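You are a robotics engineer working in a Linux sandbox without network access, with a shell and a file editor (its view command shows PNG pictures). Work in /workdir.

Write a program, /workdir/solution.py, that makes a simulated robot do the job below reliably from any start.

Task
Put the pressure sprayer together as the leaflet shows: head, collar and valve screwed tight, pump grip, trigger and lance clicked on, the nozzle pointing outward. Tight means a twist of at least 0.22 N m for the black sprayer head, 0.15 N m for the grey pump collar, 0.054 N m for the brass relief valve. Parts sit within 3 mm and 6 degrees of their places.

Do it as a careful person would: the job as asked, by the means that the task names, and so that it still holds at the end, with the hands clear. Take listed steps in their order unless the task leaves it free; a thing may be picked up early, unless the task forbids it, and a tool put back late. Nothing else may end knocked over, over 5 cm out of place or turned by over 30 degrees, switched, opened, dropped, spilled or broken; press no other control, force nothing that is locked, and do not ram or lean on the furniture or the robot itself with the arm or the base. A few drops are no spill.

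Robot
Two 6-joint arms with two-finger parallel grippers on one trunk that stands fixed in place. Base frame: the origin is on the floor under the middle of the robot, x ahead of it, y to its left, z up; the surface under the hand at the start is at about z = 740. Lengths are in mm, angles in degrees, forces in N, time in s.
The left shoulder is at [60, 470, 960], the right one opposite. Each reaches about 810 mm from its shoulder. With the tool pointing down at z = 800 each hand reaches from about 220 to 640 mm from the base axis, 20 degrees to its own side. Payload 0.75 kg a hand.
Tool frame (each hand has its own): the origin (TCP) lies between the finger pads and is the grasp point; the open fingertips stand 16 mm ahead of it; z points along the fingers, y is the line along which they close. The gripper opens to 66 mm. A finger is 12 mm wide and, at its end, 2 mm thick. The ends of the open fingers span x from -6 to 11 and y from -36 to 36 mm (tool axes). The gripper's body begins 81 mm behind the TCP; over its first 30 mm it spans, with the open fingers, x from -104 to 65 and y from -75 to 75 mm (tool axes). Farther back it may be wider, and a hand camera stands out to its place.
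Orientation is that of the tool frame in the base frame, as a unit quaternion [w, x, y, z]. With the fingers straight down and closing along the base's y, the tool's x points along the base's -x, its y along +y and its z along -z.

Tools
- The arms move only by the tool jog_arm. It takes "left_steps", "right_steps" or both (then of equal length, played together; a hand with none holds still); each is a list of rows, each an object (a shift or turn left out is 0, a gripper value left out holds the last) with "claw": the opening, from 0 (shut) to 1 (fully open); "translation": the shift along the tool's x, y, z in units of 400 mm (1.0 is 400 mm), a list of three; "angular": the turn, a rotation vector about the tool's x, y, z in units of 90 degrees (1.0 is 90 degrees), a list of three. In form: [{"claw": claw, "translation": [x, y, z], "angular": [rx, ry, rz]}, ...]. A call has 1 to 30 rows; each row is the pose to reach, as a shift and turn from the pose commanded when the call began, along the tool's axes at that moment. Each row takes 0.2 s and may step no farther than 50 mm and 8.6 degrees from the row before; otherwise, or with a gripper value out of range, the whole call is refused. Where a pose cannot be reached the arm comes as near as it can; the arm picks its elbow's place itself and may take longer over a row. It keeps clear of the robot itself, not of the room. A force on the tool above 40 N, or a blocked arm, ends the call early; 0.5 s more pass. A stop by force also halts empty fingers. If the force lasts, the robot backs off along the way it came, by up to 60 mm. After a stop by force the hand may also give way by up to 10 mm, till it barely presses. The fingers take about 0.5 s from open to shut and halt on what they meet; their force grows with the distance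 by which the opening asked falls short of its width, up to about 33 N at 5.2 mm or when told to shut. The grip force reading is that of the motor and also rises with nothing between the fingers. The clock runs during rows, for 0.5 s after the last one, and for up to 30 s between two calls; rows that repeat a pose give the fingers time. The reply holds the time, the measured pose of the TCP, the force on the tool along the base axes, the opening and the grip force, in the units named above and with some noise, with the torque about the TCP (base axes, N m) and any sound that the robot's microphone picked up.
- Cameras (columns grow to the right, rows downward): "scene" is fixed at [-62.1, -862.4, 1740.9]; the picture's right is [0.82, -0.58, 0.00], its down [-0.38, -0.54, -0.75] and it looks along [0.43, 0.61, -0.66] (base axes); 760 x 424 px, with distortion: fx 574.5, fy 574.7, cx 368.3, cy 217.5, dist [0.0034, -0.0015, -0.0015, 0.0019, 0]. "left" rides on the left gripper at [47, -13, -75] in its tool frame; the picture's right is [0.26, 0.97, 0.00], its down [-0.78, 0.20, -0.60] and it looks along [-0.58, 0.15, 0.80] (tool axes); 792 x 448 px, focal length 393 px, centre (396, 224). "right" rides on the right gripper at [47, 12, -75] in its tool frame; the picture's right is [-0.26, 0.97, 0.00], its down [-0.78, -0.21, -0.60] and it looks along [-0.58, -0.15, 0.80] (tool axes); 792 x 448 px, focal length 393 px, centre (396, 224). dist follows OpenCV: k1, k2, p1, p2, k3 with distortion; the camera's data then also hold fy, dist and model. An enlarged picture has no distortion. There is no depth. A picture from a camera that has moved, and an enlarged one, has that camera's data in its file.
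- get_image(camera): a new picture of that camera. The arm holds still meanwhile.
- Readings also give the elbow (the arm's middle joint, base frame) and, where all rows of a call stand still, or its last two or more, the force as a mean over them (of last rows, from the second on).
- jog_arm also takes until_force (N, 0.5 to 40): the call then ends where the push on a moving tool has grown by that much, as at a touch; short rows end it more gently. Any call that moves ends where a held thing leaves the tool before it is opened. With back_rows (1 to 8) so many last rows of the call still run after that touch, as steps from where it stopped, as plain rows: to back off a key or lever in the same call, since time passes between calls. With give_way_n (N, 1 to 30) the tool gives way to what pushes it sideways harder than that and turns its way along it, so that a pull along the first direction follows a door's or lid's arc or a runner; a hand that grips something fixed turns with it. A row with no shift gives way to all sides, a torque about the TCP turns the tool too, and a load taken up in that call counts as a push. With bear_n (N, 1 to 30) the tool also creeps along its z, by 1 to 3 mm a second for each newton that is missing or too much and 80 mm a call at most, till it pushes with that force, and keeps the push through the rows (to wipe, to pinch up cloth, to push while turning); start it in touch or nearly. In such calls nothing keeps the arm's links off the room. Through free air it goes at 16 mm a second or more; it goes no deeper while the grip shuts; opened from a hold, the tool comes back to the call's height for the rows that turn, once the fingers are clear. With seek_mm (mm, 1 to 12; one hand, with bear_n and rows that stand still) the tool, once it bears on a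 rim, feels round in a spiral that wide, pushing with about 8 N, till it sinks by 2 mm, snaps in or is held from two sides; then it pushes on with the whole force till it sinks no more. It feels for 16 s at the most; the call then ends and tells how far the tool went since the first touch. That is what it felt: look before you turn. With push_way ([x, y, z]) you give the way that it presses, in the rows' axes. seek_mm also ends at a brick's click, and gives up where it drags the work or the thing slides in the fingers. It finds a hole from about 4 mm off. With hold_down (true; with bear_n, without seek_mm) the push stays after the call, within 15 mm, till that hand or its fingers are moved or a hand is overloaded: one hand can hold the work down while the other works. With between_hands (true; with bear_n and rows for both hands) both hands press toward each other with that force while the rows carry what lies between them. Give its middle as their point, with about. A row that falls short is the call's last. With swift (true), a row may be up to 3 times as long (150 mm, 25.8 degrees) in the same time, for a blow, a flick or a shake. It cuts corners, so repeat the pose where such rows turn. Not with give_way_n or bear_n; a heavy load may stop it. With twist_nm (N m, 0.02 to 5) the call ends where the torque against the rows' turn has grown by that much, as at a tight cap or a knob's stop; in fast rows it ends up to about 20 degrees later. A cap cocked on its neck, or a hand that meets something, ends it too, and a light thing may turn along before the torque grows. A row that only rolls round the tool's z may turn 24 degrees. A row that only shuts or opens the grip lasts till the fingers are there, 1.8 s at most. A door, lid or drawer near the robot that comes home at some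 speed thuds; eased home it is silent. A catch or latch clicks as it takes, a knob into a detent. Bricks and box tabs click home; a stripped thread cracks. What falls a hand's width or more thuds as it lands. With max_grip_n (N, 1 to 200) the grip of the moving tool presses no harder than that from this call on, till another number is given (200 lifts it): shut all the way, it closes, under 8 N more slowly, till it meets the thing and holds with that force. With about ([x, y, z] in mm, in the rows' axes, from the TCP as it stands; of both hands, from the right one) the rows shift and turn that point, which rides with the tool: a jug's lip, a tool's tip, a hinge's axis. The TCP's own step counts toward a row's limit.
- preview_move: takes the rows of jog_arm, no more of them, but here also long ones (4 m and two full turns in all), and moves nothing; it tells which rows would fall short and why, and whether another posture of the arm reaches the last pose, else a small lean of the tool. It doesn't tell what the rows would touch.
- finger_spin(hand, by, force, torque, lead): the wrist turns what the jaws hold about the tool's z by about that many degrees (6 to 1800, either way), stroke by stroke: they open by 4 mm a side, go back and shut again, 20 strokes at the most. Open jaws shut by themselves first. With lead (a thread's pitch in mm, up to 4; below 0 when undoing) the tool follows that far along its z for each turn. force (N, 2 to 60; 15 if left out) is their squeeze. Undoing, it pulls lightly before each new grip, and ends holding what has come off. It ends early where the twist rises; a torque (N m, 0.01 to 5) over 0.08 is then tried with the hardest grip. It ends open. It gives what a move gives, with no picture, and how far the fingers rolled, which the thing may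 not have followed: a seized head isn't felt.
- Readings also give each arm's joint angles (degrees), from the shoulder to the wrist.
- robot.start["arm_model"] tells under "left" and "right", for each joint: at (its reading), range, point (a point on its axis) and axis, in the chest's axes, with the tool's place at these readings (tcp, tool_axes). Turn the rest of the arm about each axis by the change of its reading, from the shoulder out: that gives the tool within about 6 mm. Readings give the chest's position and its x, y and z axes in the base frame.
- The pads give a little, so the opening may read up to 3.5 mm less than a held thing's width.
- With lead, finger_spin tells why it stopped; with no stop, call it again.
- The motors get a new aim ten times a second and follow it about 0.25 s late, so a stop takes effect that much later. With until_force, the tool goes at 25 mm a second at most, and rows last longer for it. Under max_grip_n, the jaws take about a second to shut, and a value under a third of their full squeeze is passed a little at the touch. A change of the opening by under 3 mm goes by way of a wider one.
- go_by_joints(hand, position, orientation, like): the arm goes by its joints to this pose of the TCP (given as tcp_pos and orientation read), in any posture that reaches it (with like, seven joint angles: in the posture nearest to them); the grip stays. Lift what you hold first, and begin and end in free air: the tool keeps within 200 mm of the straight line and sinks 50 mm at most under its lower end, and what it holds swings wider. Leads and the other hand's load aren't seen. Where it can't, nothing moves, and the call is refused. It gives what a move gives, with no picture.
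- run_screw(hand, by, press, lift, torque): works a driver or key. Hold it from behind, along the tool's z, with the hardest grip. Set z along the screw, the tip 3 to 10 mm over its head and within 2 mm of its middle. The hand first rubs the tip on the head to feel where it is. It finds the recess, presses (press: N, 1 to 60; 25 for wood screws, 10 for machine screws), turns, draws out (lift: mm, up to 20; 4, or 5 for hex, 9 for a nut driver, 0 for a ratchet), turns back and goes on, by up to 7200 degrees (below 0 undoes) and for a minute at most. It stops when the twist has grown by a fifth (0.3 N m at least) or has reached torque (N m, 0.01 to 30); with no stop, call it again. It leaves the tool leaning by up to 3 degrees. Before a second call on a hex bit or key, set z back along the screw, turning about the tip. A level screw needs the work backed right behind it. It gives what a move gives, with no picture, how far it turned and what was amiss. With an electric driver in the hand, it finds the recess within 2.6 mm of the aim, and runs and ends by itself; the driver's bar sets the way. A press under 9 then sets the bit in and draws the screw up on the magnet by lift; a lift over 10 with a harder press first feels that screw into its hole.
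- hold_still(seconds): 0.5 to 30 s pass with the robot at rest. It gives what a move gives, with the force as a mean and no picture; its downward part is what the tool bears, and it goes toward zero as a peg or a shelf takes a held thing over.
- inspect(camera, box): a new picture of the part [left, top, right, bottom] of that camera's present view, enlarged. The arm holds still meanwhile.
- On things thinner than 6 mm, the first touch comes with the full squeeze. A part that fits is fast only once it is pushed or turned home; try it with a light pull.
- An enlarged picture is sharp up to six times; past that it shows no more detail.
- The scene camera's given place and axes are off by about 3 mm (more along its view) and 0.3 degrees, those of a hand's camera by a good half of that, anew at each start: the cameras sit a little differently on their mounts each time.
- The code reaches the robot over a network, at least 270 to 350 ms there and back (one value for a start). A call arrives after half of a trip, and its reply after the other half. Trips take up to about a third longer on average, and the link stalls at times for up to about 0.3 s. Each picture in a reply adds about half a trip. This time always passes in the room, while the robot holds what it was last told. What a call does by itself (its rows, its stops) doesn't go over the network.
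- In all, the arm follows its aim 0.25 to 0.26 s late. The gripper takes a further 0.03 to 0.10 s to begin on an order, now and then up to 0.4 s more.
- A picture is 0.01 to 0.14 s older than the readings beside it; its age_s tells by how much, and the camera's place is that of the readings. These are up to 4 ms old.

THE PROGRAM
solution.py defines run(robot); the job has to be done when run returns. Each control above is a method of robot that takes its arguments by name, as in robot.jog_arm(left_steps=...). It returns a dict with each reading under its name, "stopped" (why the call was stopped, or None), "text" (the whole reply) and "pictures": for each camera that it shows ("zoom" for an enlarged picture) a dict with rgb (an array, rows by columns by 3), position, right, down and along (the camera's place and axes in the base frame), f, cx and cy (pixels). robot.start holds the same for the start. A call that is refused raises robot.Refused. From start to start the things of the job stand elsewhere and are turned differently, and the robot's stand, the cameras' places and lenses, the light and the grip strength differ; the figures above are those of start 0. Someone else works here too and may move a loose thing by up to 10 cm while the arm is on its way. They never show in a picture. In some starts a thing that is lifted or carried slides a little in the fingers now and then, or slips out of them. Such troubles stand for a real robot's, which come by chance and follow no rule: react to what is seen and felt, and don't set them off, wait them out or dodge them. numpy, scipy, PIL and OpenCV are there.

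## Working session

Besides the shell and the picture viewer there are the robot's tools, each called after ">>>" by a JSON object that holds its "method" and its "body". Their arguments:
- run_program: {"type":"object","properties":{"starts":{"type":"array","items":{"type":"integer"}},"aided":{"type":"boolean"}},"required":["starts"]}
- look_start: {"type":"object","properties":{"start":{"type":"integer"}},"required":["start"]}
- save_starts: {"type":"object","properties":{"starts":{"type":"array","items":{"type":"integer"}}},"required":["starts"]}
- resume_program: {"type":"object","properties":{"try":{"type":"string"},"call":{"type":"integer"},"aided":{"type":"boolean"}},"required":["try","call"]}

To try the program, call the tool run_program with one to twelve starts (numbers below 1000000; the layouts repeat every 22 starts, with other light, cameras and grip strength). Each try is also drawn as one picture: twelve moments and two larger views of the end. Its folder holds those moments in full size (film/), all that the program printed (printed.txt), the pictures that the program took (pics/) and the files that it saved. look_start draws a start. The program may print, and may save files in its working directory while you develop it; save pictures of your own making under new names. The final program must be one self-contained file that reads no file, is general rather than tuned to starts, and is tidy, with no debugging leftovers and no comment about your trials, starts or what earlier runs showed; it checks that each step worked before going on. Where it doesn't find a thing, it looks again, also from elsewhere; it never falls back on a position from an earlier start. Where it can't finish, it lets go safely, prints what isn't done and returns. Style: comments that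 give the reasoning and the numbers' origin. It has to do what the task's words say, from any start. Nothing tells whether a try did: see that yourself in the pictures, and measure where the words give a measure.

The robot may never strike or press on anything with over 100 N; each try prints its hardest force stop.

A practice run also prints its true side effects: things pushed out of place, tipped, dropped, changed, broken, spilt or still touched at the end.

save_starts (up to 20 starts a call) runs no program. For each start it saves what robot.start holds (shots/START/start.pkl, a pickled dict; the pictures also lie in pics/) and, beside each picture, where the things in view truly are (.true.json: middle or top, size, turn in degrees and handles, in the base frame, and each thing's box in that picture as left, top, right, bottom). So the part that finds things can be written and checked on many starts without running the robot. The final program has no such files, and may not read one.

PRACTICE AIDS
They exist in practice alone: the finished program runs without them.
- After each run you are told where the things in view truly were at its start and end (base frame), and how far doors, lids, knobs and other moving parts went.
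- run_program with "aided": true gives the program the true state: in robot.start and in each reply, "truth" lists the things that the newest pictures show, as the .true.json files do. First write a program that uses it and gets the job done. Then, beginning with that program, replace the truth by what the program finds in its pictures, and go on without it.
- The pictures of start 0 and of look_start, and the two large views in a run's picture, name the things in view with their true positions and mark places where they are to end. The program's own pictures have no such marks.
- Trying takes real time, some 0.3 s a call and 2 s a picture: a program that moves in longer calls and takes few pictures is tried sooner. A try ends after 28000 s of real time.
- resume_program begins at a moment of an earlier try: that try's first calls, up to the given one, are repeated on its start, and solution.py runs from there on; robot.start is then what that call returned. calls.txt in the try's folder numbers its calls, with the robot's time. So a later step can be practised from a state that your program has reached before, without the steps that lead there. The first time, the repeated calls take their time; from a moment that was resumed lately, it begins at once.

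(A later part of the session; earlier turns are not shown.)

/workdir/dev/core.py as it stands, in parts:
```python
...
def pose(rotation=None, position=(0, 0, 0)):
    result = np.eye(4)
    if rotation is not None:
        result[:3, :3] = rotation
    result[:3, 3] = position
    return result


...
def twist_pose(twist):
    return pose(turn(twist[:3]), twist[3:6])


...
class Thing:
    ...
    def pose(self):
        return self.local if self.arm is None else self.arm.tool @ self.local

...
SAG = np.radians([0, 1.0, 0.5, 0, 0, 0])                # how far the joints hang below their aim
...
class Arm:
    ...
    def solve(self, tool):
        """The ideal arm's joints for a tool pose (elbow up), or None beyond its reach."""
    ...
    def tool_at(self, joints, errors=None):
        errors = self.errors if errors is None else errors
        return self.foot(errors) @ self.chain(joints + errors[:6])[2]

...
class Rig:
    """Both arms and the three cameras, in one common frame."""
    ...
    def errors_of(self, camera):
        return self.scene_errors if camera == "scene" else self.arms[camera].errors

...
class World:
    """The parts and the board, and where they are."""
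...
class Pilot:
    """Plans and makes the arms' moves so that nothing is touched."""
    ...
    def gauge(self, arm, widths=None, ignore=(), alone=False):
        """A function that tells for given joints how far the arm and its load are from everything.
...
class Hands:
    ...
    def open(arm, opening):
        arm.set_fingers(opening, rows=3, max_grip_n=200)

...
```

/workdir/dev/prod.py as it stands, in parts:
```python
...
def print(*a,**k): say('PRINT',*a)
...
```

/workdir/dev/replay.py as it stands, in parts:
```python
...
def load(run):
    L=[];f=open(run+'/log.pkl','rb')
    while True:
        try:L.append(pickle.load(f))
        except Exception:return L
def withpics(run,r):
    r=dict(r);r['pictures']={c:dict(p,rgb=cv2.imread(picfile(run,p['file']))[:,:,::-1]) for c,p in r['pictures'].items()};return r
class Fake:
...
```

View /workdir/runs/052_start231/film.png

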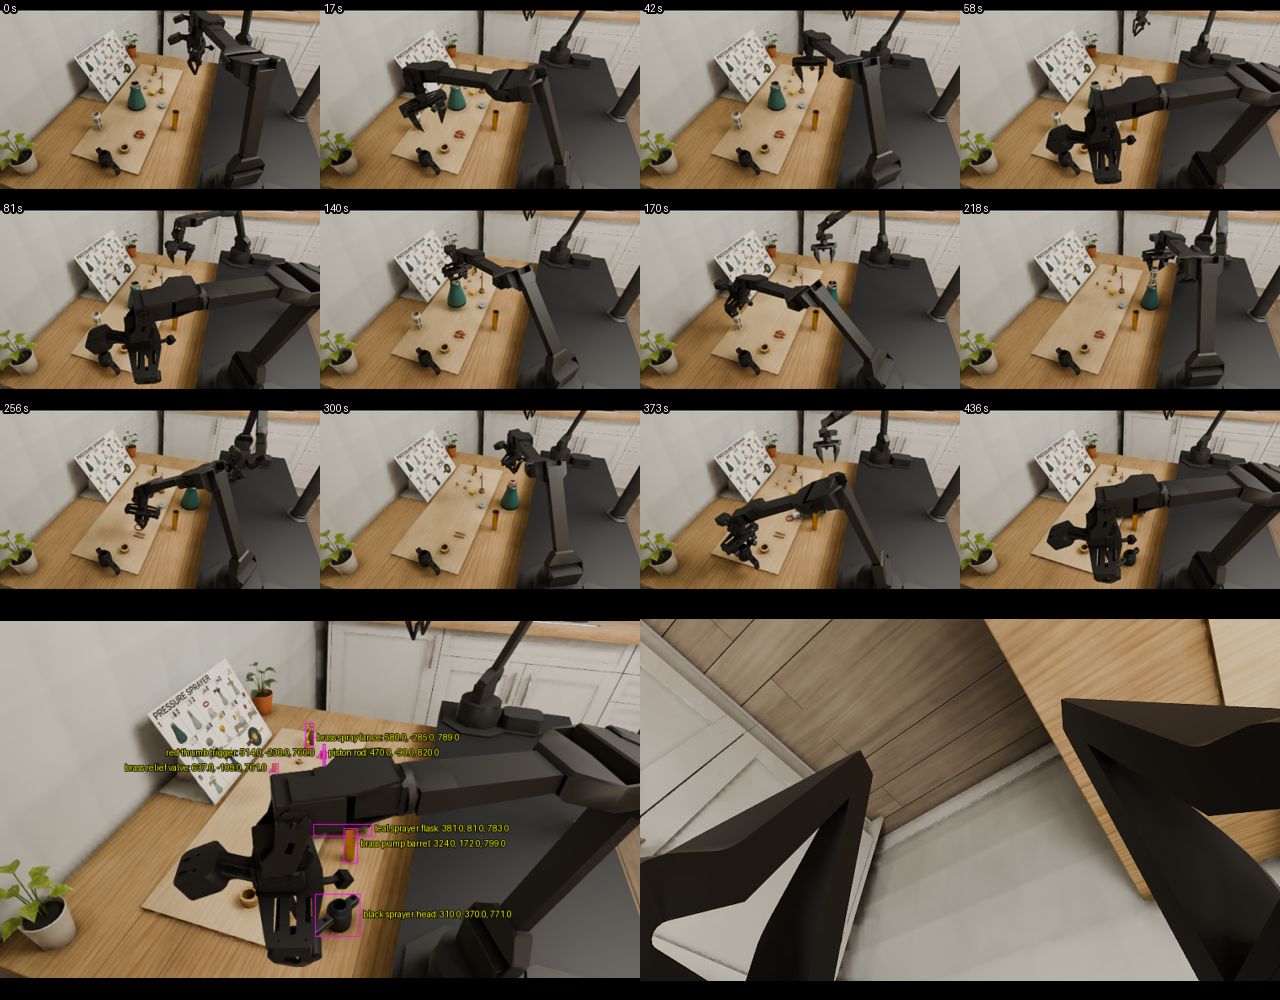

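```bash
cd /workdir && cat dev/hook.py | head -70; cat src/60_pilot.py
```

```text
# ---- dev hooks ----
import sys, pickle, time, builtins
np.set_printoptions(suppress=True,precision=2,linewidth=190)
_t0=time.time();_out=open('out.txt','w',buffering=1);_log=open('log.pkl','wb');_st={'n':0,'pic':0,'truth':{},'t':0}
def say(*a): builtins.print('[%d p%d %.0fs]'%(_st['n'],time.time()-_t0,_st['t']),*a,file=_out)
def short(r): return ' | '.join(l for l in r['text'].split('\n') if not l.startswith(('left_','right_','chest','t:','taken')) and 'stops so far' not in l and 'joints allow' not in l and 'times; it has' not in l)
class Spy:
    def __init__(s,robot):
        s._r=robot;s.start=robot.start;s.Refused=robot.Refused;s._rec('start',{},robot.start)
    def _rec(s,name,k,r):
        _st['t']=r.get('t',_st['t'])
        for t in r.get('truth') or []: _st['truth'][t['name']]=dict(t,n=_st['n'])
        d={a:b for a,b in r.items() if a not in('pictures','left','right','scene','zoom')}
        d['pictures']={c:dict({a:b for a,b in p.items() if a!='rgb'},file='%03d_%s.png'%(_st['pic'],c)) for c,p in r.get('pictures',{}).items()}
        pickle.dump((name,k,d),_log);_log.flush()
    def __getattr__(s,name):
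        def f(**k):
            _st['n']+=1;r=getattr(s._r,name)(**k)
            if r.get('pictures'):_st['pic']+=1
            s._rec(name,k,r)
            if short(r) or r['stopped']:say('  <',name,r['stopped'] or '',short(r))
            return r
        return f
def truth(n):
    for k,t in _st['truth'].items():
        if n in k:return t
def tsay(*ns): say('  TRUE',*['%s %s y%d t%d%s;'%(n,[int(v) for v in truth(n)['centre']],truth(n)['yaw'],truth(n)['tilt'],'' if truth(n)['n']==_st['n'] else '(old)') for n in ns if truth(n)])
import os,glob,json
def _key(start): return '%d_%d_%d'%tuple(np.round(np.array(start['pictures']['scene']['position'])*10))
def state_of(rig,W): return dict(err={c:rig.errors_of(c).copy() for c in rig.first},arms={s:(a.aim,a.slack,a.opening,a.load and a.load.name) for s,a in rig.arms.items()},
    things={t.name:t.local for t in [*W.parts.values(),*W.fixtures.values()]})
def restore(rig,W,S,arms=True):
    for c,e in S['err'].items():rig.errors_of(c)[:]=e
    for t in [*W.parts.values(),*W.fixtures.values()]:t.local=S['things'][t.name]
    if arms:
        for s,a in rig.arms.items():
            a.aim,a.slack,a.opening,l=S['arms'][s];a.load=l and W.parts[l]
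            if l:a.load.arm=a
def checkpoint(label,rig,W,extra=None):
    pickle.dump(dict(state_of(rig,W),n=_st['n'],start=_st['start'],extra=extra),open('cp_%s.pkl'%label,'wb'));say('CHECKPOINT',label,'call',_st['n'])
def begin(robot,resume=None):
    """rig, world, extra; from a checkpoint or the cache"""
    spy=Spy(robot);W=World()
    if resume:
        S=pickle.load(open('/workdir/runs/%s/cp_%s.pkl'%resume,'rb'));now=spy.start;spy.start=pickle.load(open(S['start'],'rb'));rig=Rig(spy)
        _st.update(n=S['n'],start=S['start']);restore(rig,W,S)
        if 'left_tcp_pos' in now:rig.link.readings=now
        else:rig.link.call('hold_still',seconds=.5)
        return rig,W,S['extra']
    rig=Rig(spy);f='/workdir/cache/'+_key(robot.start);_st['start']=f+'_start.pkl';pickle.dump({k:v for k,v in robot.start.items()},open(_st['start'],'wb'))
    for arm in rig.arms.values():
        q=arm.joints_for(mirrored(arm,*PARKED));arm.follow([q]);arm.go(q)
    if os.path.exists(f+'.pkl'):restore(rig,W,pickle.load(open(f+'.pkl','rb')),False);return rig,W,None
    V=[rig.look('scene')]+[rig.zoom('scene',P,190) for P in ([800,-150,860],[520,250,750],[520,-250,750])]
    for arm in rig.arms.values():
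        for s in SURVEY:arm.follow([arm.joints_for(mirrored(arm,*s))],rest=1);V.append(rig.look(arm.side))
        arm.follow([arm.joints_for(mirrored(arm,*PARKED))])
    V=[v for v in V if v];n,pts=calibrate(rig,V);tints=[Tints(v) for v in V];W.find_board(tints);pts=pts[W.on_table(pts)];level(rig,V,pts,W.ground(pts));W.fit_board(V)
    say(n,[(n,round(W.find(W.parts[n],tints),2)) for n in 'flask head seal rod lance barrel strainer grip collar trigger valve'.split()])
    pickle.dump(state_of(rig,W),open(f+'.pkl','wb'));return rig,W,None
_shots=[]
def shot(view,things,occ,label='',focus=None,rad=None,size=300,frame=None):
    if view is None:return
    import copy
    view=copy.copy(view)
    if frame is not None:view.frame=frame
    c=carry(things[0].pose_in(view),things[0].middle) if focus is None else focus;u,d=view.project(c);r=(rad or things[0].radius*1.2)*view.focal/d;s=size/2/r
    sg=-1 if view.frame[2,1]>0 else 1
    M=np.array([[sg*s,0,size/2-sg*s*u[0]],[0,sg*s,size/2-sg*s*u[1]]]);src=np.ascontiguousarray(view.rgb[:,:,::-1])
# --------------------------------------------------------------------------------------
# Moving among the things
# --------------------------------------------------------------------------------------

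ROOM = 20.0         # kept clear in long moves: the soft arm strays by up to 11 mm
TRUNK = Union(block((-500, 170), (-650, 650), (0, 832)),        # the plate that carries both arms
              block((-500, -200), (-650, 650), (0, 2000)))      # the post behind them
PLANTS_X = 230.0    # pot plants stand farther than this beyond the board's middle
LEVERS = np.array([600, 500, 400, 200, 200, 100])       # mm that the hand moves for a radian of each joint


class Pilot:
    """Plans and makes the arms' moves so that nothing is touched."""

    def __init__(self, rig, world):
        self.rig, self.world = rig, world
        self.random = np.random.default_rng(0)

    def gauge(self, arm, widths=None, ignore=(), alone=False):
        """A function that tells for given joints how far the arm and its load are from everything.

        The fingers count at all openings between the `widths`; by default at those of the next
        move. `alone` leaves the other arm out.
        """
        widths = widths or (arm.width, arm.width if arm.load else arm.opening)
        load = None if arm.load in ignore else arm.load
        other = self.rig.other(arm)
        other_body, other_hand = other.body(other.joints, other.width), carry(other.tool, hand_shape(other.width)[1])
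        things = self.world.small_things([*ignore, load])
        skins = [carry(thing.pose, thing.skin) for thing in things]
        centres, radii = np.array([thing.centre for thing in things]), np.array([thing.radius for thing in things])
        leaflet = Placed(self.world.fixtures["leaflet"].shape, self.world.board.local)
        own = np.vstack([hand_shape(*widths)[1]] + ([carry(load.local, load.skin[::3])] if load else []))

        def room(joints):
            tool, fingers, bulk = arm.tool_at(joints), arm.fingers(joints, *widths), arm.bulk(joints)
            if load:
                fingers = Union(fingers, Placed(load.shape, tool @ load.local))
            points, body = carry(tool, own), Union(fingers, bulk)
            # The fingertips may just brush the table, or they could not take a lying rod.
            gaps = [(points[:, 2] - self.world.ground(points, 3.0)).min() + 1.5, leaflet.distance(points).min(), 50,
                    TRUNK.distance(points).min() - 12, self.world.board.local[0, 3] + PLANTS_X - points[:, 0].max()]
            if not alone:
                gaps += [other_body.distance(points).min() - 5, body.distance(other_hand).min() - 5]
            near = np.flatnonzero(body.distance(centres) - radii < min(gaps) + 10)
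            if len(near):
                skin = np.vstack([skins[i] for i in near])
                wide = bulk.distance(skin).min()
                gaps += [fingers.distance(skin).min(), wide - np.clip(0.6 * wide, 2, 10)]   # only fingers need go close
            return min(gaps)

        return room

    def route(self, arm, goal):
        """Waypoints to these joints: straight, else over the things, else by a random tree from each end."""
        room, start = self.gauge(arm), arm.joints
        tools = arm.tool_at(start), arm.tool_at(goal)
        gaps = min(room(start), 14), min(room(goal), 14)

        def is_free(*waypoints):
            """Close to its ends the path may come as near to things as the ends themselves do."""
            for a, b in zip(waypoints, waypoints[1:]):
                for joints in a + spaced(abs(b - a) @ LEVERS, 25) * (b - a):
                    tool = arm.tool_at(joints)
                    allowed = [gap - 2 + 0.15 * norm((tool - end)[:3, 3]) for end, gap in zip(tools, gaps)]
                    if room(joints) < min(ROOM, *allowed):
                        return False
            return True

        def detours():
            yield []
            for rise, back in itertools.product((30, 70, 120, 180, 250), (0, 50)):
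                top = min(tool[2, 3] for tool in tools) + rise
                backed = [tool @ shift(z=-back) for tool in tools]
                high = [shift(z=max(0, top - tool[2, 3])) @ tool for tool in backed]
                yield [arm.joints_for(tool) for tool in (backed[0], *high, backed[1])]
                yield [joints - [0, max(0, top - tool[2, 3]) / LEVERS[1], 0, 0, 0, 0]
                       for joints, tool in zip((start, goal), tools)]

        for between in detours():
            if all(joints is not None for joints in between) and is_free(start, *between, goal):
                return [*between, goal]
        trees = [[start]], [[goal]]         # each branch is listed as its whole path from the root
        for _ in range(400):
            between = start + self.random.uniform() * (goal - start)
            tool = arm.tool_at(between + self.random.normal([0, -0.2, 0, 0, 0, 0], 0.35))
            if arm.load:        # it is tilted no more than on the straight way
                tool[:3, :3] = arm.tool_at(between)[:3, :3]
            wish = arm.joints_for(tool)
            if wish is not None and room(wish) > ROOM:
                branches = [min(tree, key=lambda path: abs(path[-1] - wish) @ LEVERS) for tree in trees]
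                joined = [is_free(branch[-1], wish) for branch in branches]
                if all(joined):
                    return [*branches[0][1:], wish, *branches[1][::-1]]
                for tree, branch in itertools.compress(zip(trees, branches), joined):
                    tree.append([*branch, wish])
        return None

    def travel(self, arm, tool, ask=True):
        """A long move. The other arm goes out of the way if it has to."""
        goal, other = arm.joints_for(tool), self.rig.other(arm)
        if goal is None:
            raise NoWay(f"a pose is out of the {arm.side} arm's reach")
        crowded = (self.gauge(arm)(goal) < min(self.gauge(arm, alone=True)(goal), ROOM)
                   or self.apart(arm, goal) < 2 * ROOM)
        waypoints = None if crowded and ask else self.route(arm, goal)
        if waypoints is None and ask:
            if not other.load:
                self.park(other)
            waypoints = self.route(arm, goal)
        if waypoints is None:
            raise NoWay(f"there is no free way for the {arm.side} arm")
        self.fly(arm, waypoints)

    @staticmethod
    def fly(arm, waypoints):
        arm.follow([joints - SAG for joints in waypoints], 0.6 if arm.load else 1.0, rest=1)

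    def approach(self, arm, tool, back):
        """Comes to `back` mm short of this pose; where it is tight there, the last stretch is slow and straight."""
        room, far = self.gauge(arm, alone=True), back
        while (arm.joints_for(tool @ shift(z=-far - 10)) is not None and far < back + 50
               and room(arm.joints_for(tool @ shift(z=-far), -2)) < 12):
            far += 10
        self.travel(arm, tool @ shift(z=-far))
        if far > back:
            arm.settle(tool @ shift(z=-far), spread(2, np.array([2, 2, 4])))
            self.glide(arm, tool @ shift(z=-back))

    def apart(self, arm, joints):
        """How far the hand would be from the other arm."""
        other, hand = self.rig.other(arm), carry(arm.tool_at(joints), hand_shape(FULL_OPENING)[1])
        return other.body(other.joints, other.width).distance(hand).min()

    @staticmethod
    def glide(arm, tool, pace=0.3):
        """A short straight move; the aim keeps its present lead over the joints."""
        start, joints = arm.tool, arm.joints
        count = int(norm(tool[:3, 3] - start[:3, 3]) / 12) + 1
        line = [arm.joints_for(blend(start, tool, (i + 1) / count), -1.5) for i in range(count)]
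        if any(step is None for step in line):
            raise NoWay(f"a straight move leads out of the {arm.side} arm's reach")
        middle, waypoints = arm.solve(arm.aim) - arm.slack - joints, []
        for before, step in zip([joints] + line, line):
            waypoints.append(step + middle + STICTION * np.clip((step - before) / np.radians(0.2), -1, 1))
        arm.follow([waypoints[0] - line[0] + joints] + waypoints, pace, rest=1)

    def park(self, arm):
        if norm((arm.tool - mirrored(arm, *PARKED))[:3, 3]) > 30:
            self.travel(arm, mirrored(arm, *PARKED), ask=False)

    def is_clear(self, arm):
        """Whether the hand could open and shut freely."""
        return self.gauge(arm, ANY_OPENING, alone=True)(arm.joints) > 6

    def back_off(self, arm):
        """Draws the empty hand straight back until it is clear; where the reach ends, the shoulder lifts it."""
        room, target = self.gauge(arm, ANY_OPENING, alone=True), arm.tool
        for back in range(10, 121, 10):
            joints = arm.joints_for(arm.tool @ shift(z=-back), -1)
            if joints is None:
                break
            target = arm.tool_at(joints)
            if back >= 35 and room(joints) > 12:
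                break
        self.glide(arm, target)
        for _ in range(5):
            if not self.is_clear(arm):
                arm.sink(-15)

    def watch(self, arm, points, distance=220.0, elevation=25.0, unlike=(), ignore=()):
        """Takes the free hand to where its camera sees these points well, and not along `unlike`."""
        arm.opening = FULL_OPENING
        middle, room, found = points.mean(0), self.gauge(arm), []
        other = self.rig.other(arm)
        blockers = Union(other.body(other.joints, other.width),
                         *[Placed(thing.shape, thing.pose) for thing in self.world.things
                           if thing not in ignore and norm(thing.centre - middle) < thing.radius + distance])
        sight = unit(np.array([0, 0, 20]) - arm.mount[:3, 3])       # the gap between the open fingertips
        for azimuth, pitch, roll in itertools.product(range(-180, 180, 15), range(25, 125, 12), (0, 180)):
            axes = tool_axes(azimuth, pitch, roll)
            way = axes @ sight
            for far in (distance, 1.4 * distance):
                eye = middle - far * way
                joints = arm.joints_for(pose(axes, eye - axes @ arm.mount[:3, 3]), 3) if way[2] < 0 else None
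                if joints is not None:
                    cost = (abs(np.degrees(np.arcsin(-way[2])) - elevation) / 25 + far / distance
                            + norm(joints - arm.joints) / 3
                            + sum(3 * (unit(way[:2]) @ seen[:2] / max(norm(seen[:2]), 0.4)) ** 4 for seen in unlike))
                    found.append((cost, len(found), joints, eye))
        best = []
        for cost, index, joints, eye in sorted(found):
            if len(best) > 4 and cost > sorted(best)[4][0]:
                break
            if room(joints) > ROOM + 10:
                best.append((cost + 6 * blockers.hides(points, eye).mean(), index, joints))
        for _, _, joints in sorted(best)[:5]:
            if waypoints := self.route(arm, joints):
                return self.fly(arm, waypoints)
        raise NoWay(f"the {arm.side} hand finds no place to look from")
```

```bash
cd /workdir && cat dev/replay.py | head -60; cat src/30_arm.py
```

```text
import pickle,cv2,numpy as np,glob,sys
from core import *
from mont import mont,plot
np.set_printoptions(suppress=True,precision=2,linewidth=190)
def load(run):
    L=[];f=open(run+'/log.pkl','rb')
    while True:
        try:L.append(pickle.load(f))
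        except Exception:return L
def withpics(run,r):
    r=dict(r);r['pictures']={c:dict(p,rgb=cv2.imread(picfile(run,p['file']))[:,:,::-1]) for c,p in r['pictures'].items()};return r
class Fake:
    def __init__(s,start):s.start=start
def views_of(run,L,rig,lo=1,hi=9999):
    V={}
    for n,k,r in L[1:]:
        if 'left_tcp_pos' in r:rig.link.readings=r
        for c,p in r['pictures'].items():
            i=int(p['file'].split('_')[0])
            if lo<=i<=hi:V[i]=View(rig,k['camera'],withpics(run,r)['pictures'][c])
    return V
def open_run(run):
    L=load(run);rig=Rig(Fake(withpics(run,L[0][2])))
    try:
        e=pickle.load(open(run+'/cal.pkl','rb'))
        for c in e:rig.errors_of(c)[:]=e[c]
    except FileNotFoundError:pass
    return L,rig

_files={}
def picfile(run,f):
    i=int(f.split('_')[0]) if isinstance(f,str) else f
    if i==0:return run+'/pics/'+f
    if run not in _files:_files[run]=sorted(glob.glob(run+'/pics/*.png'),key=lambda x:int(x.split('/')[-1].split('_')[0]));_files[run]=_files[run][len(pickle.load(open(run+'/log.pkl','rb'))[2]['pictures']):]
    return _files[run][i-1]
def rectify(v,O,ex,ey,xr,yr,s,step=5,gamma=1):
    xs=np.arange(xr[0],xr[1],1/s);ys=np.arange(yr[1],yr[0],-1/s)
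    P=np.asarray(O)+xs[None,:,None]*ex+ys[:,None,None]*ey;u=v.project(P)[0].astype(np.float32)
    im=cv2.remap(v.rgb[:,:,::-1],u[...,0],u[...,1],cv2.INTER_CUBIC);im=(255*(im/255)**gamma).astype(np.uint8);g=im.copy()
    for x in np.arange(np.ceil(xr[0]/step)*step,xr[1],step):cv2.line(g,(int(round((x-xr[0])*s)),0),(int(round((x-xr[0])*s)),9999),(255,0,0) if x%(2*step)==0 else (255,255,0))
    for y in np.arange(np.ceil(yr[0]/step)*step,yr[1],step):cv2.line(g,(0,int(round((yr[1]-y)*s))),(9999,int(round((yr[1]-y)*s))),(255,0,0) if y%(2*step)==0 else (255,255,0))
    im=cv2.addWeighted(im,.72,g,.28,0)
    for x in np.arange(np.ceil(xr[0]/step/2)*step*2,xr[1],step*2):cv2.putText(im,'%d'%x,(int((x-xr[0])*s)-6,10),0,.35,(255,0,0))
    for y in np.arange(np.ceil(yr[0]/step/2)*step*2,yr[1],step*2):cv2.putText(im,'%d'%y,(0,int((yr[1]-y)*s)+4),0,.35,(255,0,0))
    return im
def hcat(ims):
    h=max(i.shape[0] for i in ims);return np.hstack([np.pad(i,((0,h-i.shape[0]),(0,2),(0,0))) for i in ims])
def vcat(ims):
    w=max(i.shape[1] for i in ims);return np.vstack([np.pad(i,((0,2),(0,w-i.shape[1]),(0,0))) for i in ims])
def draw(view,things,occ=None,size=400,focus=None,margin=1.15,gamma=.8,flip=True,shiftcam=None,rad=None):
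    """crop round the focus with model edges as dots"""
    occ=occ if occ is not None else things;focus=things[0] if focus is None else focus
    c=carry(focus.pose_in(view),focus.middle) if hasattr(focus,'middle') else np.asarray(focus,float);u,d=view.project(c);r=(rad or focus.radius*margin)*view.focal/d;s=size/2/r
    sg=-1 if flip and view.frame[2,1]>0 else 1
    M=np.array([[sg*s,0,size/2-sg*s*u[0]],[0,sg*s,size/2-sg*s*u[1]]]);src=view.rgb[:,:,::-1]
    if s<.7:src=cv2.GaussianBlur(src,(0,0),.4/s)
    im=cv2.warpAffine(np.ascontiguousarray(src),M,(size,size),flags=cv2.INTER_CUBIC);im=(255*(im/255)**gamma).astype(np.uint8)
    for t in things:
        S=Sighting(view,t,occ,1.2)
        for p,m,o in zip(view.project(S.points)[0],S.matches(),S.outline):
# --------------------------------------------------------------------------------------
# The arms
# --------------------------------------------------------------------------------------

# Link lengths as robot.start["arm_model"] gives them; the upper arm is 300 long with a 60 crank.
UPPER_ARM, CRANK, FOREARM, HAND = np.hypot(300, 60), np.arctan2(60, 300), 300.0, 200.0
FULL_OPENING = 66.0
ROW_MM, ROW_DEGREES, ROWS_PER_CALL = 45.0, 8.0, 30      # a little inside jog_arm's limits
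STICTION = np.radians([0.3, 0.6, 0.5, 0.1, 0.1, 0.15])  # how far a joint's aim must lead before it moves
SAG = np.radians([0, 1.0, 0.5, 0, 0, 0])                # how far the joints hang below their aim
STIFFNESS = np.degrees([750, 4600, 4000, 1300, 650, 500])       # N mm a radian, from torque against lead
PADS = (0.0, 0.0, 10.0)                                 # where the fingers hold, in the tool frame

# The hand in the tool frame, measured in pictures taken by the other hand. A finger's y counts
# from its tip's inner face.
FINGER = [[(16, 0, 10.5, 0, 2), (0, -7, 13, 1, 9), (-33, -21, 19, 3.4, 22), (-50, -29, 20, 4.6, 28),
           (-73, -21, 21, 6, 28)],
          [(-36, 0, 21, 3.6, 23), (-44, 0, 27, 4.2, 26), (-54, 0, 28, 5, 28), (-66, 0, 21, 6, 28)]]
PALM = Union(block((-40, 30), (-77, 77), (-100, -73)), block((-40, 30), (-40, 40), (-230, -100)),
             block((-115, -40), (-30, 30), (-138, -90)), block((30, 65), (-28, 28), (-100, -68)))
LIMB = block((-30, 30), (-35, 35), (-20, 320))
ANY_OPENING = (0.0, FULL_OPENING)


@functools.cache
def swept_fingers(narrow, wide):
    """Both fingers with all that they sweep between two openings, and points on the whole hand."""
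    fingers = Union(*[loft(*[(z, x0, x1, side * (y0 + narrow / 2), side * (y1 + wide / 2))
                             for z, x0, x1, y0, y1 in piece])
                      for piece in FINGER for side in (1, -1)])
    return fingers, np.vstack([PALM.surface(40), fingers.surface(20)])


def hand_shape(*widths):
    return swept_fingers(round(min(widths)), round(max(widths)))


class Link:
    """Passes calls to the robot, keeps the newest readings and listens for the catches."""

    def __init__(self, robot):
        self.robot = robot
        self.readings = robot.start
        self.latched = False        # a catch snaps as it takes, and pops as it lets go
        self.pops = 0

    def call(self, name, **arguments):
        try:
            reply = getattr(self.robot, name)(**arguments)
        except self.robot.Refused as refusal:
            raise NoWay(f"{name} was refused: {refusal}") from refusal
        if "left_tcp_pos" in reply:
            self.readings = reply
        for sound in re.findall(r"\b(snap|click|pop)", reply["text"].partition("heard:")[2].partition("\n")[0]):
            self.latched = sound != "pop"
            self.pops += sound == "pop"
        return reply


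class Arm:
    """One arm. `joints` are always the motors' angles; poses are true ones unless named read.

    What is read differs from the truth by `errors`: an offset in each joint, a twist of the
    camera on its mount and a twist of the arm's foot. They are measured at every start.
    """

    def __init__(self, link, side):
        self.link, self.side = link, side
        start = link.readings
        model = start["arm_model"][side]
        self.shoulder = np.add(model["point"][1], start["chest position"])
        self.limits = np.radians(np.delete(model["range"], 2, axis=0))
        self.errors = np.zeros(18)
        self.opening = FULL_OPENING
        self.slack = np.zeros(6)                # where each joint's aim lies in its friction band
        self.load = None                        # the part held
        axes = Rotation.from_matrix(np.transpose(model["tool_axes"])).as_matrix()
        self.aim = pose(axes, start[side + "_tcp_pos"])     # rows count from this commanded pose
        # The camera's mount as the task gives it; the two hands mirror each other.
        mirror = 1 if side == "left" else -1
        right, along = unit(np.array([[0.255 * mirror, 0.967, 0], [-0.576, 0.152 * mirror, 0.803]]))
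        axes = Rotation.from_matrix(np.c_[right, np.cross(along, right), along]).as_matrix()
        self.mount = pose(axes, [47.07, -12.42 * mirror, -75.44])
        # A picture's camera data differ from the tool's reading by a steady bias.
        given, read = camera_frame(start["pictures"][side]), self.aim @ self.mount
        self.picture_bias = (read[:3, :3] @ given[:3, :3].T, read[:3, 3] - given[:3, 3])

    def chain(self, joints):
        """Elbow, wrist and tool pose of the ideal arm."""
        waist = turn_z(joints[0])
        elbow = self.shoulder + waist @ turn_y(joints[1] + CRANK)[:, 2] * UPPER_ARM
        forearm = waist @ turn_y(joints[1] + joints[2] - np.pi / 2)
        wrist = elbow + forearm[:, 0] * FOREARM
        axes = forearm @ turn_x(joints[3]) @ turn_y(joints[4] + np.pi / 2) @ turn_z(joints[5])
        return elbow, wrist, pose(axes, wrist + axes[:, 2] * HAND)

    def solve(self, tool):
        """The ideal arm's joints for a tool pose (elbow up), or None beyond its reach."""
        wrist = tool[:3, 3] - tool[:3, 2] * HAND - self.shoulder
        span = norm(wrist)
        if not 100 < span < UPPER_ARM + FOREARM:
            return None
        rise = np.arcsin(wrist[2] / span)
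        upper = np.arccos((UPPER_ARM ** 2 + span ** 2 - FOREARM ** 2) / (2 * UPPER_ARM * span))
        lower = np.arccos((FOREARM ** 2 + span ** 2 - UPPER_ARM ** 2) / (2 * FOREARM * span))
        waist, shoulder = np.arctan2(wrist[1], wrist[0]), np.pi / 2 - rise - upper - CRANK
        m = (turn_z(waist) @ turn_y(lower - rise)).T @ tool[:3, :3]
        return np.array([waist, shoulder, upper + lower + CRANK, np.arctan2(m[1, 2], -m[2, 2]),
                         np.arccos(np.clip(m[0, 2], -1, 1)), np.arctan2(m[0, 1], -m[0, 0])])

    def foot(self, errors):
        return shift(*self.shoulder) @ twist_pose(errors[12:]) @ shift(*-self.shoulder)

    def tool_at(self, joints, errors=None):
        errors = self.errors if errors is None else errors
        return self.foot(errors) @ self.chain(joints + errors[:6])[2]

    def camera_at(self, joints, errors=None):
        errors = self.errors if errors is None else errors
        return self.tool_at(joints, errors) @ self.mount @ twist_pose(errors[6:12])

    def fingers(self, joints, *widths):
        """The fingers as a solid in the base frame."""
        return Placed(hand_shape(*widths)[0], self.tool_at(joints))

    def bulk(self, joints):
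        """The rest of the arm."""
        elbow, wrist, _ = self.chain(joints + self.errors[:6])
        return Union(Placed(PALM, self.tool_at(joints)), *[Placed(LIMB, pose(swing(UP, unit(end - start)), start))
                                                           for start, end in ((self.shoulder, elbow), (elbow, wrist))])

    def body(self, joints, width):
        return Union(self.fingers(joints, width), self.bulk(joints))

    def joints_for(self, tool, spare=0.0):
        """Joints for a true tool pose, or None if it is out of reach.

        `spare` (degrees) is kept from the limits, the stretched elbow and the straight wrist.
        """
        joints = self.solve(inverse(self.foot(self.errors)) @ tool)
        if joints is None:
            return None
        joints = joints - self.errors[:6]
        low, high = self.limits.T + np.radians(2 + spare) * np.array([[1], [-1]])
        low[2], low[4] = CRANK + np.radians(8 + 2.5 * spare), np.radians(9 + 2 * spare)
        high[1] = self.limits[1, 1] - np.radians(0.7 + 0.3 * spare)      # the farthest parts need all of the shoulder
        return joints if np.all((low < joints) & (joints < high)) else None

    def reading(self, name):
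        return self.link.readings[f"{self.side}_{name}"]

    def read_pose(self):
        """The quaternion is rounded to a tenth of a degree, so the joint angles refine it."""
        signs = [-1, 1, 1, -1, 1, -1] if self.side == "left" else 1
        by_joints = self.chain(np.radians(np.delete(self.reading("joint angles"), 2)) * signs)[2]
        by_quaternion = pose(Rotation.from_quat(np.roll(self.reading("orientation"), -1)).as_matrix())
        return pose(blend(by_joints, by_quaternion, 0.5)[:3, :3], self.reading("tcp_pos"))

    @property
    def joints(self):
        return self.solve(self.read_pose())

    @property
    def tool(self):
        return self.tool_at(self.joints)

    @property
    def width(self):
        return self.reading("grip_width")

    @property
    def touching(self):
        """In free air the joints' friction reads as up to 5 N upwards, and as up to 19 N in all."""
        return self.reading("force")[2] > 7.5 or norm(self.reading("force")) > 23

    def picture_joints(self, picture):
        given = camera_frame(picture)
        read = pose(self.picture_bias[0] @ given[:3, :3], given[:3, 3] + self.picture_bias[1])
        return self.solve(read @ inverse(self.mount))

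    def go(self, joints):
        """One move by the robot's own planner. It leaves the commanded pose exactly known."""
        aim = self.chain(joints)[2]
        self.link.call("go_by_joints", hand=self.side, position=aim[:3, 3].tolist(), like=self.reading("joint angles"),
                       orientation=np.roll(Rotation.from_matrix(aim[:3, :3]).as_quat(), 1).tolist())
        self.aim, self.slack = aim, np.zeros(6)

    def send(self, aims, openings=None, **options):
        """Commands these read poses, one row each."""
        rows = list(zip(aims, openings or itertools.repeat(self.opening)))
        for first in range(0, len(rows), ROWS_PER_CALL):
            batch, steps = rows[first:first + ROWS_PER_CALL], []
            for aim, opening in batch:
                twist = pose_twist(inverse(self.aim) @ aim)
                steps.append({"angular": (twist[:3] / (np.pi / 2)).tolist(), "translation": (twist[3:] / 400).tolist(),
                              "claw": float(opening / FULL_OPENING)})
            reply = self.link.call("jog_arm", **{self.side + "_steps": steps}, **options)
            self.aim, self.opening = batch[-1]
            if reply["stopped"]:
                self.aim, self.slack = self.read_pose(), np.zeros(6)
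                raise Trouble(f"the {self.side} arm was {reply['stopped']}")
            if "out of reach" in reply["text"]:     # the call ended at some row, so the aim is unknown
                self.aim = self.read_pose()
                self.go(self.joints - SAG)
                raise Trouble(f"the {self.side} arm fell short of a pose")

    def follow(self, waypoints, pace=1.0, rest=0):
        """Leads the aim through joint waypoints at `pace` times the top speed, then rests some rows."""
        aims, previous = [self.aim], self.solve(self.aim)
        for joints in waypoints:
            count = 1
            while True:
                steps = [aims[-1]] + [self.chain(previous + (joints - previous) * (i + 1) / count)[2]
                                      for i in range(count)]
                twists = np.array([pose_twist(inverse(a) @ b) for a, b in zip(steps, steps[1:])])
                excess = max(norm(twists[:, 3:]).max() / ROW_MM,
                             np.degrees(norm(twists[:, :3]).max()) / ROW_DEGREES) / pace
                if excess <= 1:
                    break
                count = int(np.ceil(count * excess))
            aims += steps[1:]
            self.slack, previous = np.clip(self.slack + joints - previous, -STICTION, STICTION), joints
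        self.send(aims[1:] + aims[-1:] * rest)

    def nudge(self, change):
        """Turns the joints by `change`; the aim of one that reverses first crosses its friction band."""
        take_up = np.where(change == 0, 0, np.sign(change) * STICTION - self.slack)
        begun = self.solve(self.aim) + take_up
        small = abs(change).max() < np.radians(1)
        self.follow([begun + change] if small else [begun, begun + change], 0.3, rest=1)

    def miss(self, target, point, joints):
        """The twist (base axes) that would bring this point of the tool to where `target` has it."""
        tool = self.tool_at(joints)
        return np.r_[turn_vector(target[:3, :3] @ tool[:3, :3].T), carry(target, point) - carry(tool, point)]

    def step_towards(self, target, point, tolerance):
        """Each joint that moves adds scatter, so this takes as few as will do, the wrist's first."""
        joints = self.joints
        miss = self.miss(target, point, joints) / tolerance
        slopes = np.transpose([miss - self.miss(target, point, joints + step) / tolerance
                               for step in 1e-4 * np.eye(6)]) / 1e-4
        for used in ([3], [4], [1], [3, 4], [1, 4], [3, 4, 5], [1, 3, 4, 5],
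                     [0, 1, 3, 4, 5], [1, 2, 3, 4, 5], [0, 1, 2, 3, 4, 5]):
            change = np.zeros(6)
            change[used] = np.linalg.lstsq(slopes[:, used], miss, rcond=None)[0]
            if norm(miss - slopes @ change) < 0.6:
                break
        return change

    def settle(self, target, tolerance, point=PADS, tries=8):
        """Tries to bring a point of the tool within `tolerance` (a spread) of the target.

        The joints stick and slip, so each try lands some 0.9 mm off at random. It doesn't
        push on against what it touches. Returns how many mm are left.
        """
        touches = 0
        for tried in itertools.count():
            if self.touching:
                touches += 1
                self.relax()
            miss = self.miss(target, point, self.joints)
            left = norm(miss / tolerance)
            if left < 1 or tried == tries or touches * norm(miss[3:]) > 4:
                return norm(miss[3:])
            self.nudge(self.step_towards(target, point, tolerance) * (1.0 if left > 8 else 0.7))

    def sink(self, depth):
        """Lowers the tool by the shoulder alone, which shakes the other joints least."""
        self.nudge(np.eye(6)[1] * depth / norm((self.tool[:3, 3] - self.shoulder)[:2]))

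    def set_fingers(self, opening, rows=2, **options):
        self.opening = float(np.clip(opening, 0, FULL_OPENING))
        self.send([self.aim] * rows, **options)

    def pressing(self, joints, force):
        """The aim at which the arm, held up at these joints, pushes with this force at its pads.

        The force readings are lost in the joints' friction, but the joints are good springs.
        """
        pads = np.array([carry(self.tool_at(joints + step), PADS) for step in 1e-4 * np.eye(7, 6)])
        lead = (pads[:6] - pads[6]) / 1e-4 @ force / STIFFNESS
        return joints - SAG + lead + np.clip(lead, -STICTION, STICTION)

    def relax(self):
        """Takes the aim to where the arm stands, so that it pushes on nothing."""
        self.follow([self.joints - SAG], 0.3)
        self.slack = np.zeros(6)
```

```bash
cd /workdir && cat > /tmp/a.py <<'E'
import pickle,numpy as np
f=open('/workdir/runs/052_start231/log.pkl','rb');L=[]
while True:
    try:L.append(pickle.load(f))
    except EOFError:break
for n in range(176,204):
    name,k,r=L[n]
    tr=[(t['name'].split()[-1],[round(v) for v in t['centre']],t['tilt']) for t in r.get('truth') or [] if any(x in t['name'] for x in('flask','seal'))]
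    print(n,name,{a:len(b) for a,b in k.items() if 'steps' in a},r['t'],r['stopped'],r.get('left_tcp_pos'),r.get('right_tcp_pos'),tr,[l for l in r['text'].split('\n') if not l.startswith(('left_','right_','chest','t:','taken'))])
E
./py /tmp/a.py | cut -c1-330
```

```text
176 jog_arm {'left_steps': 2} 334.3 None [294.0, -45.0, 898.8] [335.5, -146.9, 959.6] [('flask', [291, -38, 816], 1), ('seal', [292, -37, 896], 1)] ["left joints allow a turn about the tool's z of: [180.0, -170.0]"]
177 jog_arm {'left_steps': 3} 335.9 None [295.1, -44.1, 895.4] [335.6, -146.8, 959.6] [('flask', [290, -38, 815], 0), ('seal', [290, -38, 895], 0)] ["left joints allow a turn about the tool's z of: [180.0, -170.0]"]
178 jog_arm {'left_steps': 6} 338.0 None [294.3, -43.5, 937.1] [335.7, -146.7, 959.6] [('flask', [290, -38, 815], 0), ('seal', [290, -38, 895], 0)] ["left joints allow a turn about the tool's z of: [180.0, -170.0]"]Traceback (most recent call last):
  File "/tmp/a.py", line 9, in <module>
    print(n,name,{a:len(b) for a,b in k.items() if 'steps' in a},r['t'],r['stopped'],r.get('left_tcp_pos'),r.get('right_tcp_pos'),tr,[l for l in r['text'].split('\n') if not l.startswith(('left_','right_','chest','t:','taken'))])
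                                                                 ~^^^^^
KeyError: 't'
```

```bash
cd /workdir && sed -i "s/r\['t'\]/r.get('t')/; s/r\['stopped'\]/r.get('stopped')/; s/('left_','right_','chest','t:','taken')/('left','right','chest','t:','taken')/" /tmp/a.py && ./py /tmp/a.py | cut -c1-300 | head -14
```

```text
176 jog_arm {'left_steps': 2} 334.3 None [294.0, -45.0, 898.8] [335.5, -146.9, 959.6] [('flask', [291, -38, 816], 1), ('seal', [292, -37, 896], 1)] []
177 jog_arm {'left_steps': 3} 335.9 None [295.1, -44.1, 895.4] [335.6, -146.8, 959.6] [('flask', [290, -38, 815], 0), ('seal', [290, -38, 895], 0)] []
178 jog_arm {'left_steps': 6} 338.0 None [294.3, -43.5, 937.1] [335.7, -146.7, 959.6] [('flask', [290, -38, 815], 0), ('seal', [290, -38, 895], 0)] []
179 inspect {} None None None None [('flask', [290, -38, 815], 0), ('seal', [290, -38, 895], 0)] ['3.46 times; it has an f, cx and cy of its own']
180 inspect {} None None None None [('flask', [290, -38, 815], 0), ('seal', [290, -38, 895], 0)] ['1.50 times; it has an f, cx and cy of its own']
181 jog_arm {'left_steps': 30} 350.4 None [585.8, 222.3, 1271.1] [336.0, -146.4, 959.3] [('flask', [381, 81, 783], 98), ('seal', [462, 148, 751], 180)] []
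182 jog_arm {'left_steps': 14} 354.1 None [549.3, 444.4, 840.9] [336.0, -146.4, 959.2] [('flask', [381, 81, 783], 98), ('seal', [462, 148, 751], 180)] []
183 inspect {} None None None None [('flask', [381, 81, 783], 98), ('seal', [462, 148, 751], 180)] ['1.76 times; it has an f, cx and cy of its own']
184 jog_arm {'left_steps': 5} 356.7 None [550.7, 444.7, 812.4] [336.0, -146.4, 959.2] [('flask', [381, 81, 783], 98), ('seal', [462, 148, 751], 180)] []
185 jog_arm {'left_steps': 2} 358.0 None [548.2, 445.4, 810.0] [336.1, -146.3, 959.2] [('flask', [381, 81, 783], 98), ('seal', [462, 148, 751], 180)] []
186 inspect {} None None None None [('flask', [381, 81, 783], 98), ('seal', [462, 148, 751], 180)] ['1.35 times; it has an f, cx and cy of its own']
187 jog_arm {'left_steps': 4} 360.4 None [551.7, 446.8, 789.2] [336.1, -146.3, 959.1] [('flask', [381, 81, 783], 98), ('seal', [462, 148, 751], 180)] []
188 jog_arm {'left_steps': 2} 361.7 None [553.2, 444.9, 789.3] [336.1, -146.3, 959.1] [('flask', [381, 81, 783], 98), ('seal', [462, 148, 751], 180)] []
189 jog_arm {'left_steps': 2} 363.0 None [553.6, 444.9, 791.1] [336.1, -146.3, 959.1] [('flask', [381, 81, 783], 98), ('seal', [462, 148, 751], 180)] []
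```

```bash
cd /workdir && cat > /tmp/b.py <<'E'
from replay import *
run='runs/052_start231'
L=load(run);S=pickle.load(open(run+'/cp_head.pkl','rb'))
rig=Rig(Fake(withpics(run,L[0][2])));W=World()
for c,e in S['err'].items():rig.errors_of(c)[:]=e
for t in [*W.parts.values(),*W.fixtures.values()]:t.local=S['things'][t.name]
for s,a in rig.arms.items():a.aim,a.slack,a.opening,l=S['arms'][s]
rig.link.readings=L[178][2];P=Pilot(rig,W);arm=rig.arms['left']
print('q',np.degrees(arm.joints),arm.width,arm.opening,'aim q',np.degrees(arm.solve(arm.aim)))
print('tool',arm.tool, W.parts['flask'].pose[:3,3])
aim=arm.aim
for n in (181,182):
    for i,row in enumerate(L[n][1]['left_steps']):
        a=aim@twist_pose(np.r_[np.array(row['angular'])*np.pi/2,np.array(row['translation'])*400])
        q=arm.solve(a)+SAG;arm.opening=row['claw']*66
        print(n,i,np.degrees(q).round(1),arm.tool_at(q)[:3,3].round(0),'%.0f'%arm.opening,'room %.1f alone %.1f'%(P.gauge(arm)(q),P.gauge(arm,alone=True)(q)))
    aim=a
print(L[181][2]['text'])
E
./py /tmp/b.py
```

```text
q [-66.62  49.18  35.81   3.19  95.25  -4.2 ] 66.1 66.0 aim q [-66.58  48.5   34.95   3.13  95.38  -4.33]
tool [[ -0.49   0.87  -0.   294.63]
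 [  0.87   0.49   0.01 -40.94]
 [  0.01  -0.    -1.   940.01]
 [  0.     0.     0.     1.  ]] [290.44 -38.64 740.33]
181 0 [-61.8  48.1  40.3   1.5  92.5   0.7] [330. -19. 928.] 66 room 0.9 alone 11.0
181 1 [-57.   46.6  45.2  -0.1  89.7   5.8] [361.   7. 916.] 66 room 7.8 alone 26.9
181 2 [-52.3  45.2  50.   -1.8  86.9  10.8] [390.  35. 905.] 66 room 33.6 alone 50.0
181 3 [-47.5  43.7  54.9  -3.4  84.   15.8] [415.  66. 894.] 66 room 50.0 alone 50.0
181 4 [-42.7  42.3  59.7  -5.1  81.2  20.9] [437.  99. 884.] 66 room 50.0 alone 50.0
181 5 [-37.9  40.8  64.6  -6.7  78.3  25.9] [455. 134. 873.] 66 room 50.0 alone 50.0
181 6 [-33.2  39.4  69.4  -8.3  75.5  31. ] [469. 170. 863.] 66 room 50.0 alone 50.0
181 7 [-28.4  38.   74.3 -10.   72.7  36. ] [480. 206. 853.] 66 room 50.0 alone 50.0
181 8 [-28.7  35.6  73.7  -9.3  69.2  34.3] [496. 198. 875.] 66 room 50.0 alone 50.0
181 9 [-29.   33.2  73.2  -8.7  65.8  32.7] [512. 190. 900.] 66 room 50.0 alone 50.0
181 10 [-29.3  30.9  72.6  -8.   62.4  31. ] [526. 182. 927.] 66 room 50.0 alone 50.0
181 11 [-29.7  28.5  72.1  -7.3  59.   29.3] [538. 176. 956.] 66 room 50.0 alone 50.0
181 12 [-30.   26.2  71.5  -6.7  55.5  27.6] [549. 170. 987.] 66 room 50.0 alone 50.0
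181 13 [-30.3  23.8  71.   -6.   52.1  26. ] [ 558.  164. 1020.] 66 room 50.0 alone 50.0
181 14 [-30.6  21.5  70.4  -5.4  48.7  24.3] [ 565.  160. 1055.] 66 room 50.0 alone 50.0
181 15 [-31.   19.1  69.9  -4.7  45.3  22.6] [ 570.  157. 1091.] 66 room 50.0 alone 50.0
181 16 [-31.3  16.7  69.3  -4.   41.8  20.9] [ 572.  155. 1129.] 66 room 50.0 alone 50.0
181 17 [-31.6  14.4  68.8  -3.4  38.4  19.2] [ 571.  155. 1168.] 66 room 50.0 alone 50.0
181 18 [-31.9  12.   68.2  -2.7  35.   17.6] [ 568.  156. 1207.] 66 room 50.0 alone 50.0
181 19 [-32.3   9.7  67.7  -2.1  31.6  15.9] [ 562.  158. 1247.] 66 room 50.0 alone 50.0
181 20 [-32.6   7.3  67.1  -1.4  28.1  14.2] [ 554.  162. 1287.] 66 room 50.0 alone 50.0
181 21 [-32.9   5.   66.6  -0.7  24.7  12.5] [ 542.  168. 1327.] 66 room 50.0 alone 50.0
181 22 [-33.2   2.6  66.   -0.1  21.3  10.9] [ 528.  175. 1366.] 66 room 50.0 alone 50.0
181 23 [-33.6   0.3  65.5   0.6  17.9   9.2] [ 511.  184. 1405.] 66 room 50.0 alone 50.0
181 24 [-33.9  -2.1  64.9   1.2  14.5   7.5] [ 491.  195. 1443.] 66 room 50.0 alone 50.0
181 25 [-32.1  -0.3  66.5   1.1  16.3   8.1] [ 516.  198. 1408.] 66 room 50.0 alone 50.0
181 26 [-30.4   1.4  68.    1.   18.2   8.7] [ 539.  203. 1372.] 66 room 50.0 alone 50.0
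181 27 [-28.7   3.1  69.6   0.9  20.1   9.2] [ 559.  210. 1335.] 66 room 50.0 alone 50.0
181 28 [-26.9   4.9  71.2   0.8  22.    9.8] [ 578.  220. 1298.] 66 room 50.0 alone 50.0
181 29 [-25.2   6.6  72.7   0.7  23.9  10.4] [ 593.  231. 1260.] 66 room 50.0 alone 50.0
182 0 [-23.4   8.4  74.3   0.6  25.8  11. ] [ 606.  245. 1223.] 66 room 50.0 alone 50.0
182 1 [-21.7  10.1  75.8   0.5  27.7  11.5] [ 616.  259. 1186.] 66 room 50.0 alone 50.0
182 2 [-19.9  11.9  77.4   0.4  29.5  12.1] [ 624.  275. 1148.] 66 room 50.0 alone 50.0
182 3 [-18.2  13.6  78.9   0.3  31.4  12.7] [ 628.  292. 1112.] 66 room 50.0 alone 50.0
182 4 [-16.4  15.4  80.5   0.2  33.3  13.3] [ 629.  310. 1076.] 66 room 50.0 alone 50.0
182 5 [-14.7  17.1  82.    0.1  35.2  13.8] [ 628.  328. 1041.] 66 room 50.0 alone 50.0
182 6 [-12.9  18.9  83.6  -0.   37.1  14.4] [ 624.  347. 1007.] 66 room 50.0 alone 50.0
182 7 [-11.2  20.6  85.1  -0.1  39.   15. ] [617. 365. 975.] 66 room 50.0 alone 50.0
182 8 [-9.4 22.4 86.7 -0.2 40.9 15.6] [607. 383. 943.] 66 room 50.0 alone 50.0
182 9 [-7.7 24.1 88.2 -0.3 42.7 16.1] [595. 401. 914.] 66 room 50.0 alone 50.0
182 10 [-5.9 25.9 89.8 -0.4 44.6 16.7] [581. 418. 885.] 66 room 46.8 alone 46.8
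182 11 [-4.2 27.6 91.3 -0.5 46.5 17.3] [564. 434. 859.] 66 room 26.5 alone 26.5
182 12 [-2.4 29.4 92.9 -0.6 48.4 17.9] [546. 450. 835.] 66 room 15.6 alone 15.6
182 13 [-2.4 29.4 92.9 -0.6 48.4 17.9] [546. 450. 835.] 66 room 15.6 alone 15.6
t: 350.4
left_tcp_pos: [585.8, 222.3, 1271.1]
left_orientation: [0.624, 0.241, 0.739, -0.079]
left_force: [-0.7, -1.4, 2.0]
left_moment: [-0.03, -0.04, 0.02]
left_grip_width: 66.1
left_grasp_force: 0.0
left_joint angles: [25.2, 6.3, 0.0, 71.9, -0.1, 24.0, -10.9]
left_elbow: [142.9, 431.0, 1252.1]
right_tcp_pos: [336.0, -146.4, 959.3]
right_orientation: [-0.17, 0.812, -0.47, -0.303]
right_force: [-2.2, -1.0, 0.5]
right_moment: [-0.04, -0.02, -0.03]
right_grip_width: 66.1
right_grasp_force: 0.0
right_joint angles: [31.7, 14.0, 0.0, 100.8, 43.5, 70.8, -105.2]
right_elbow: [170.9, -401.0, 1236.8]
left joints allow a turn about the tool's z of: [160.0, -180.0]
chest position: [0.2, -0.0, 959.9]
chest axes: [[1.0, 0.0, 0.0], [0.0, 1.0, 0.0], [0.0, 0.0, 1.0]]
```

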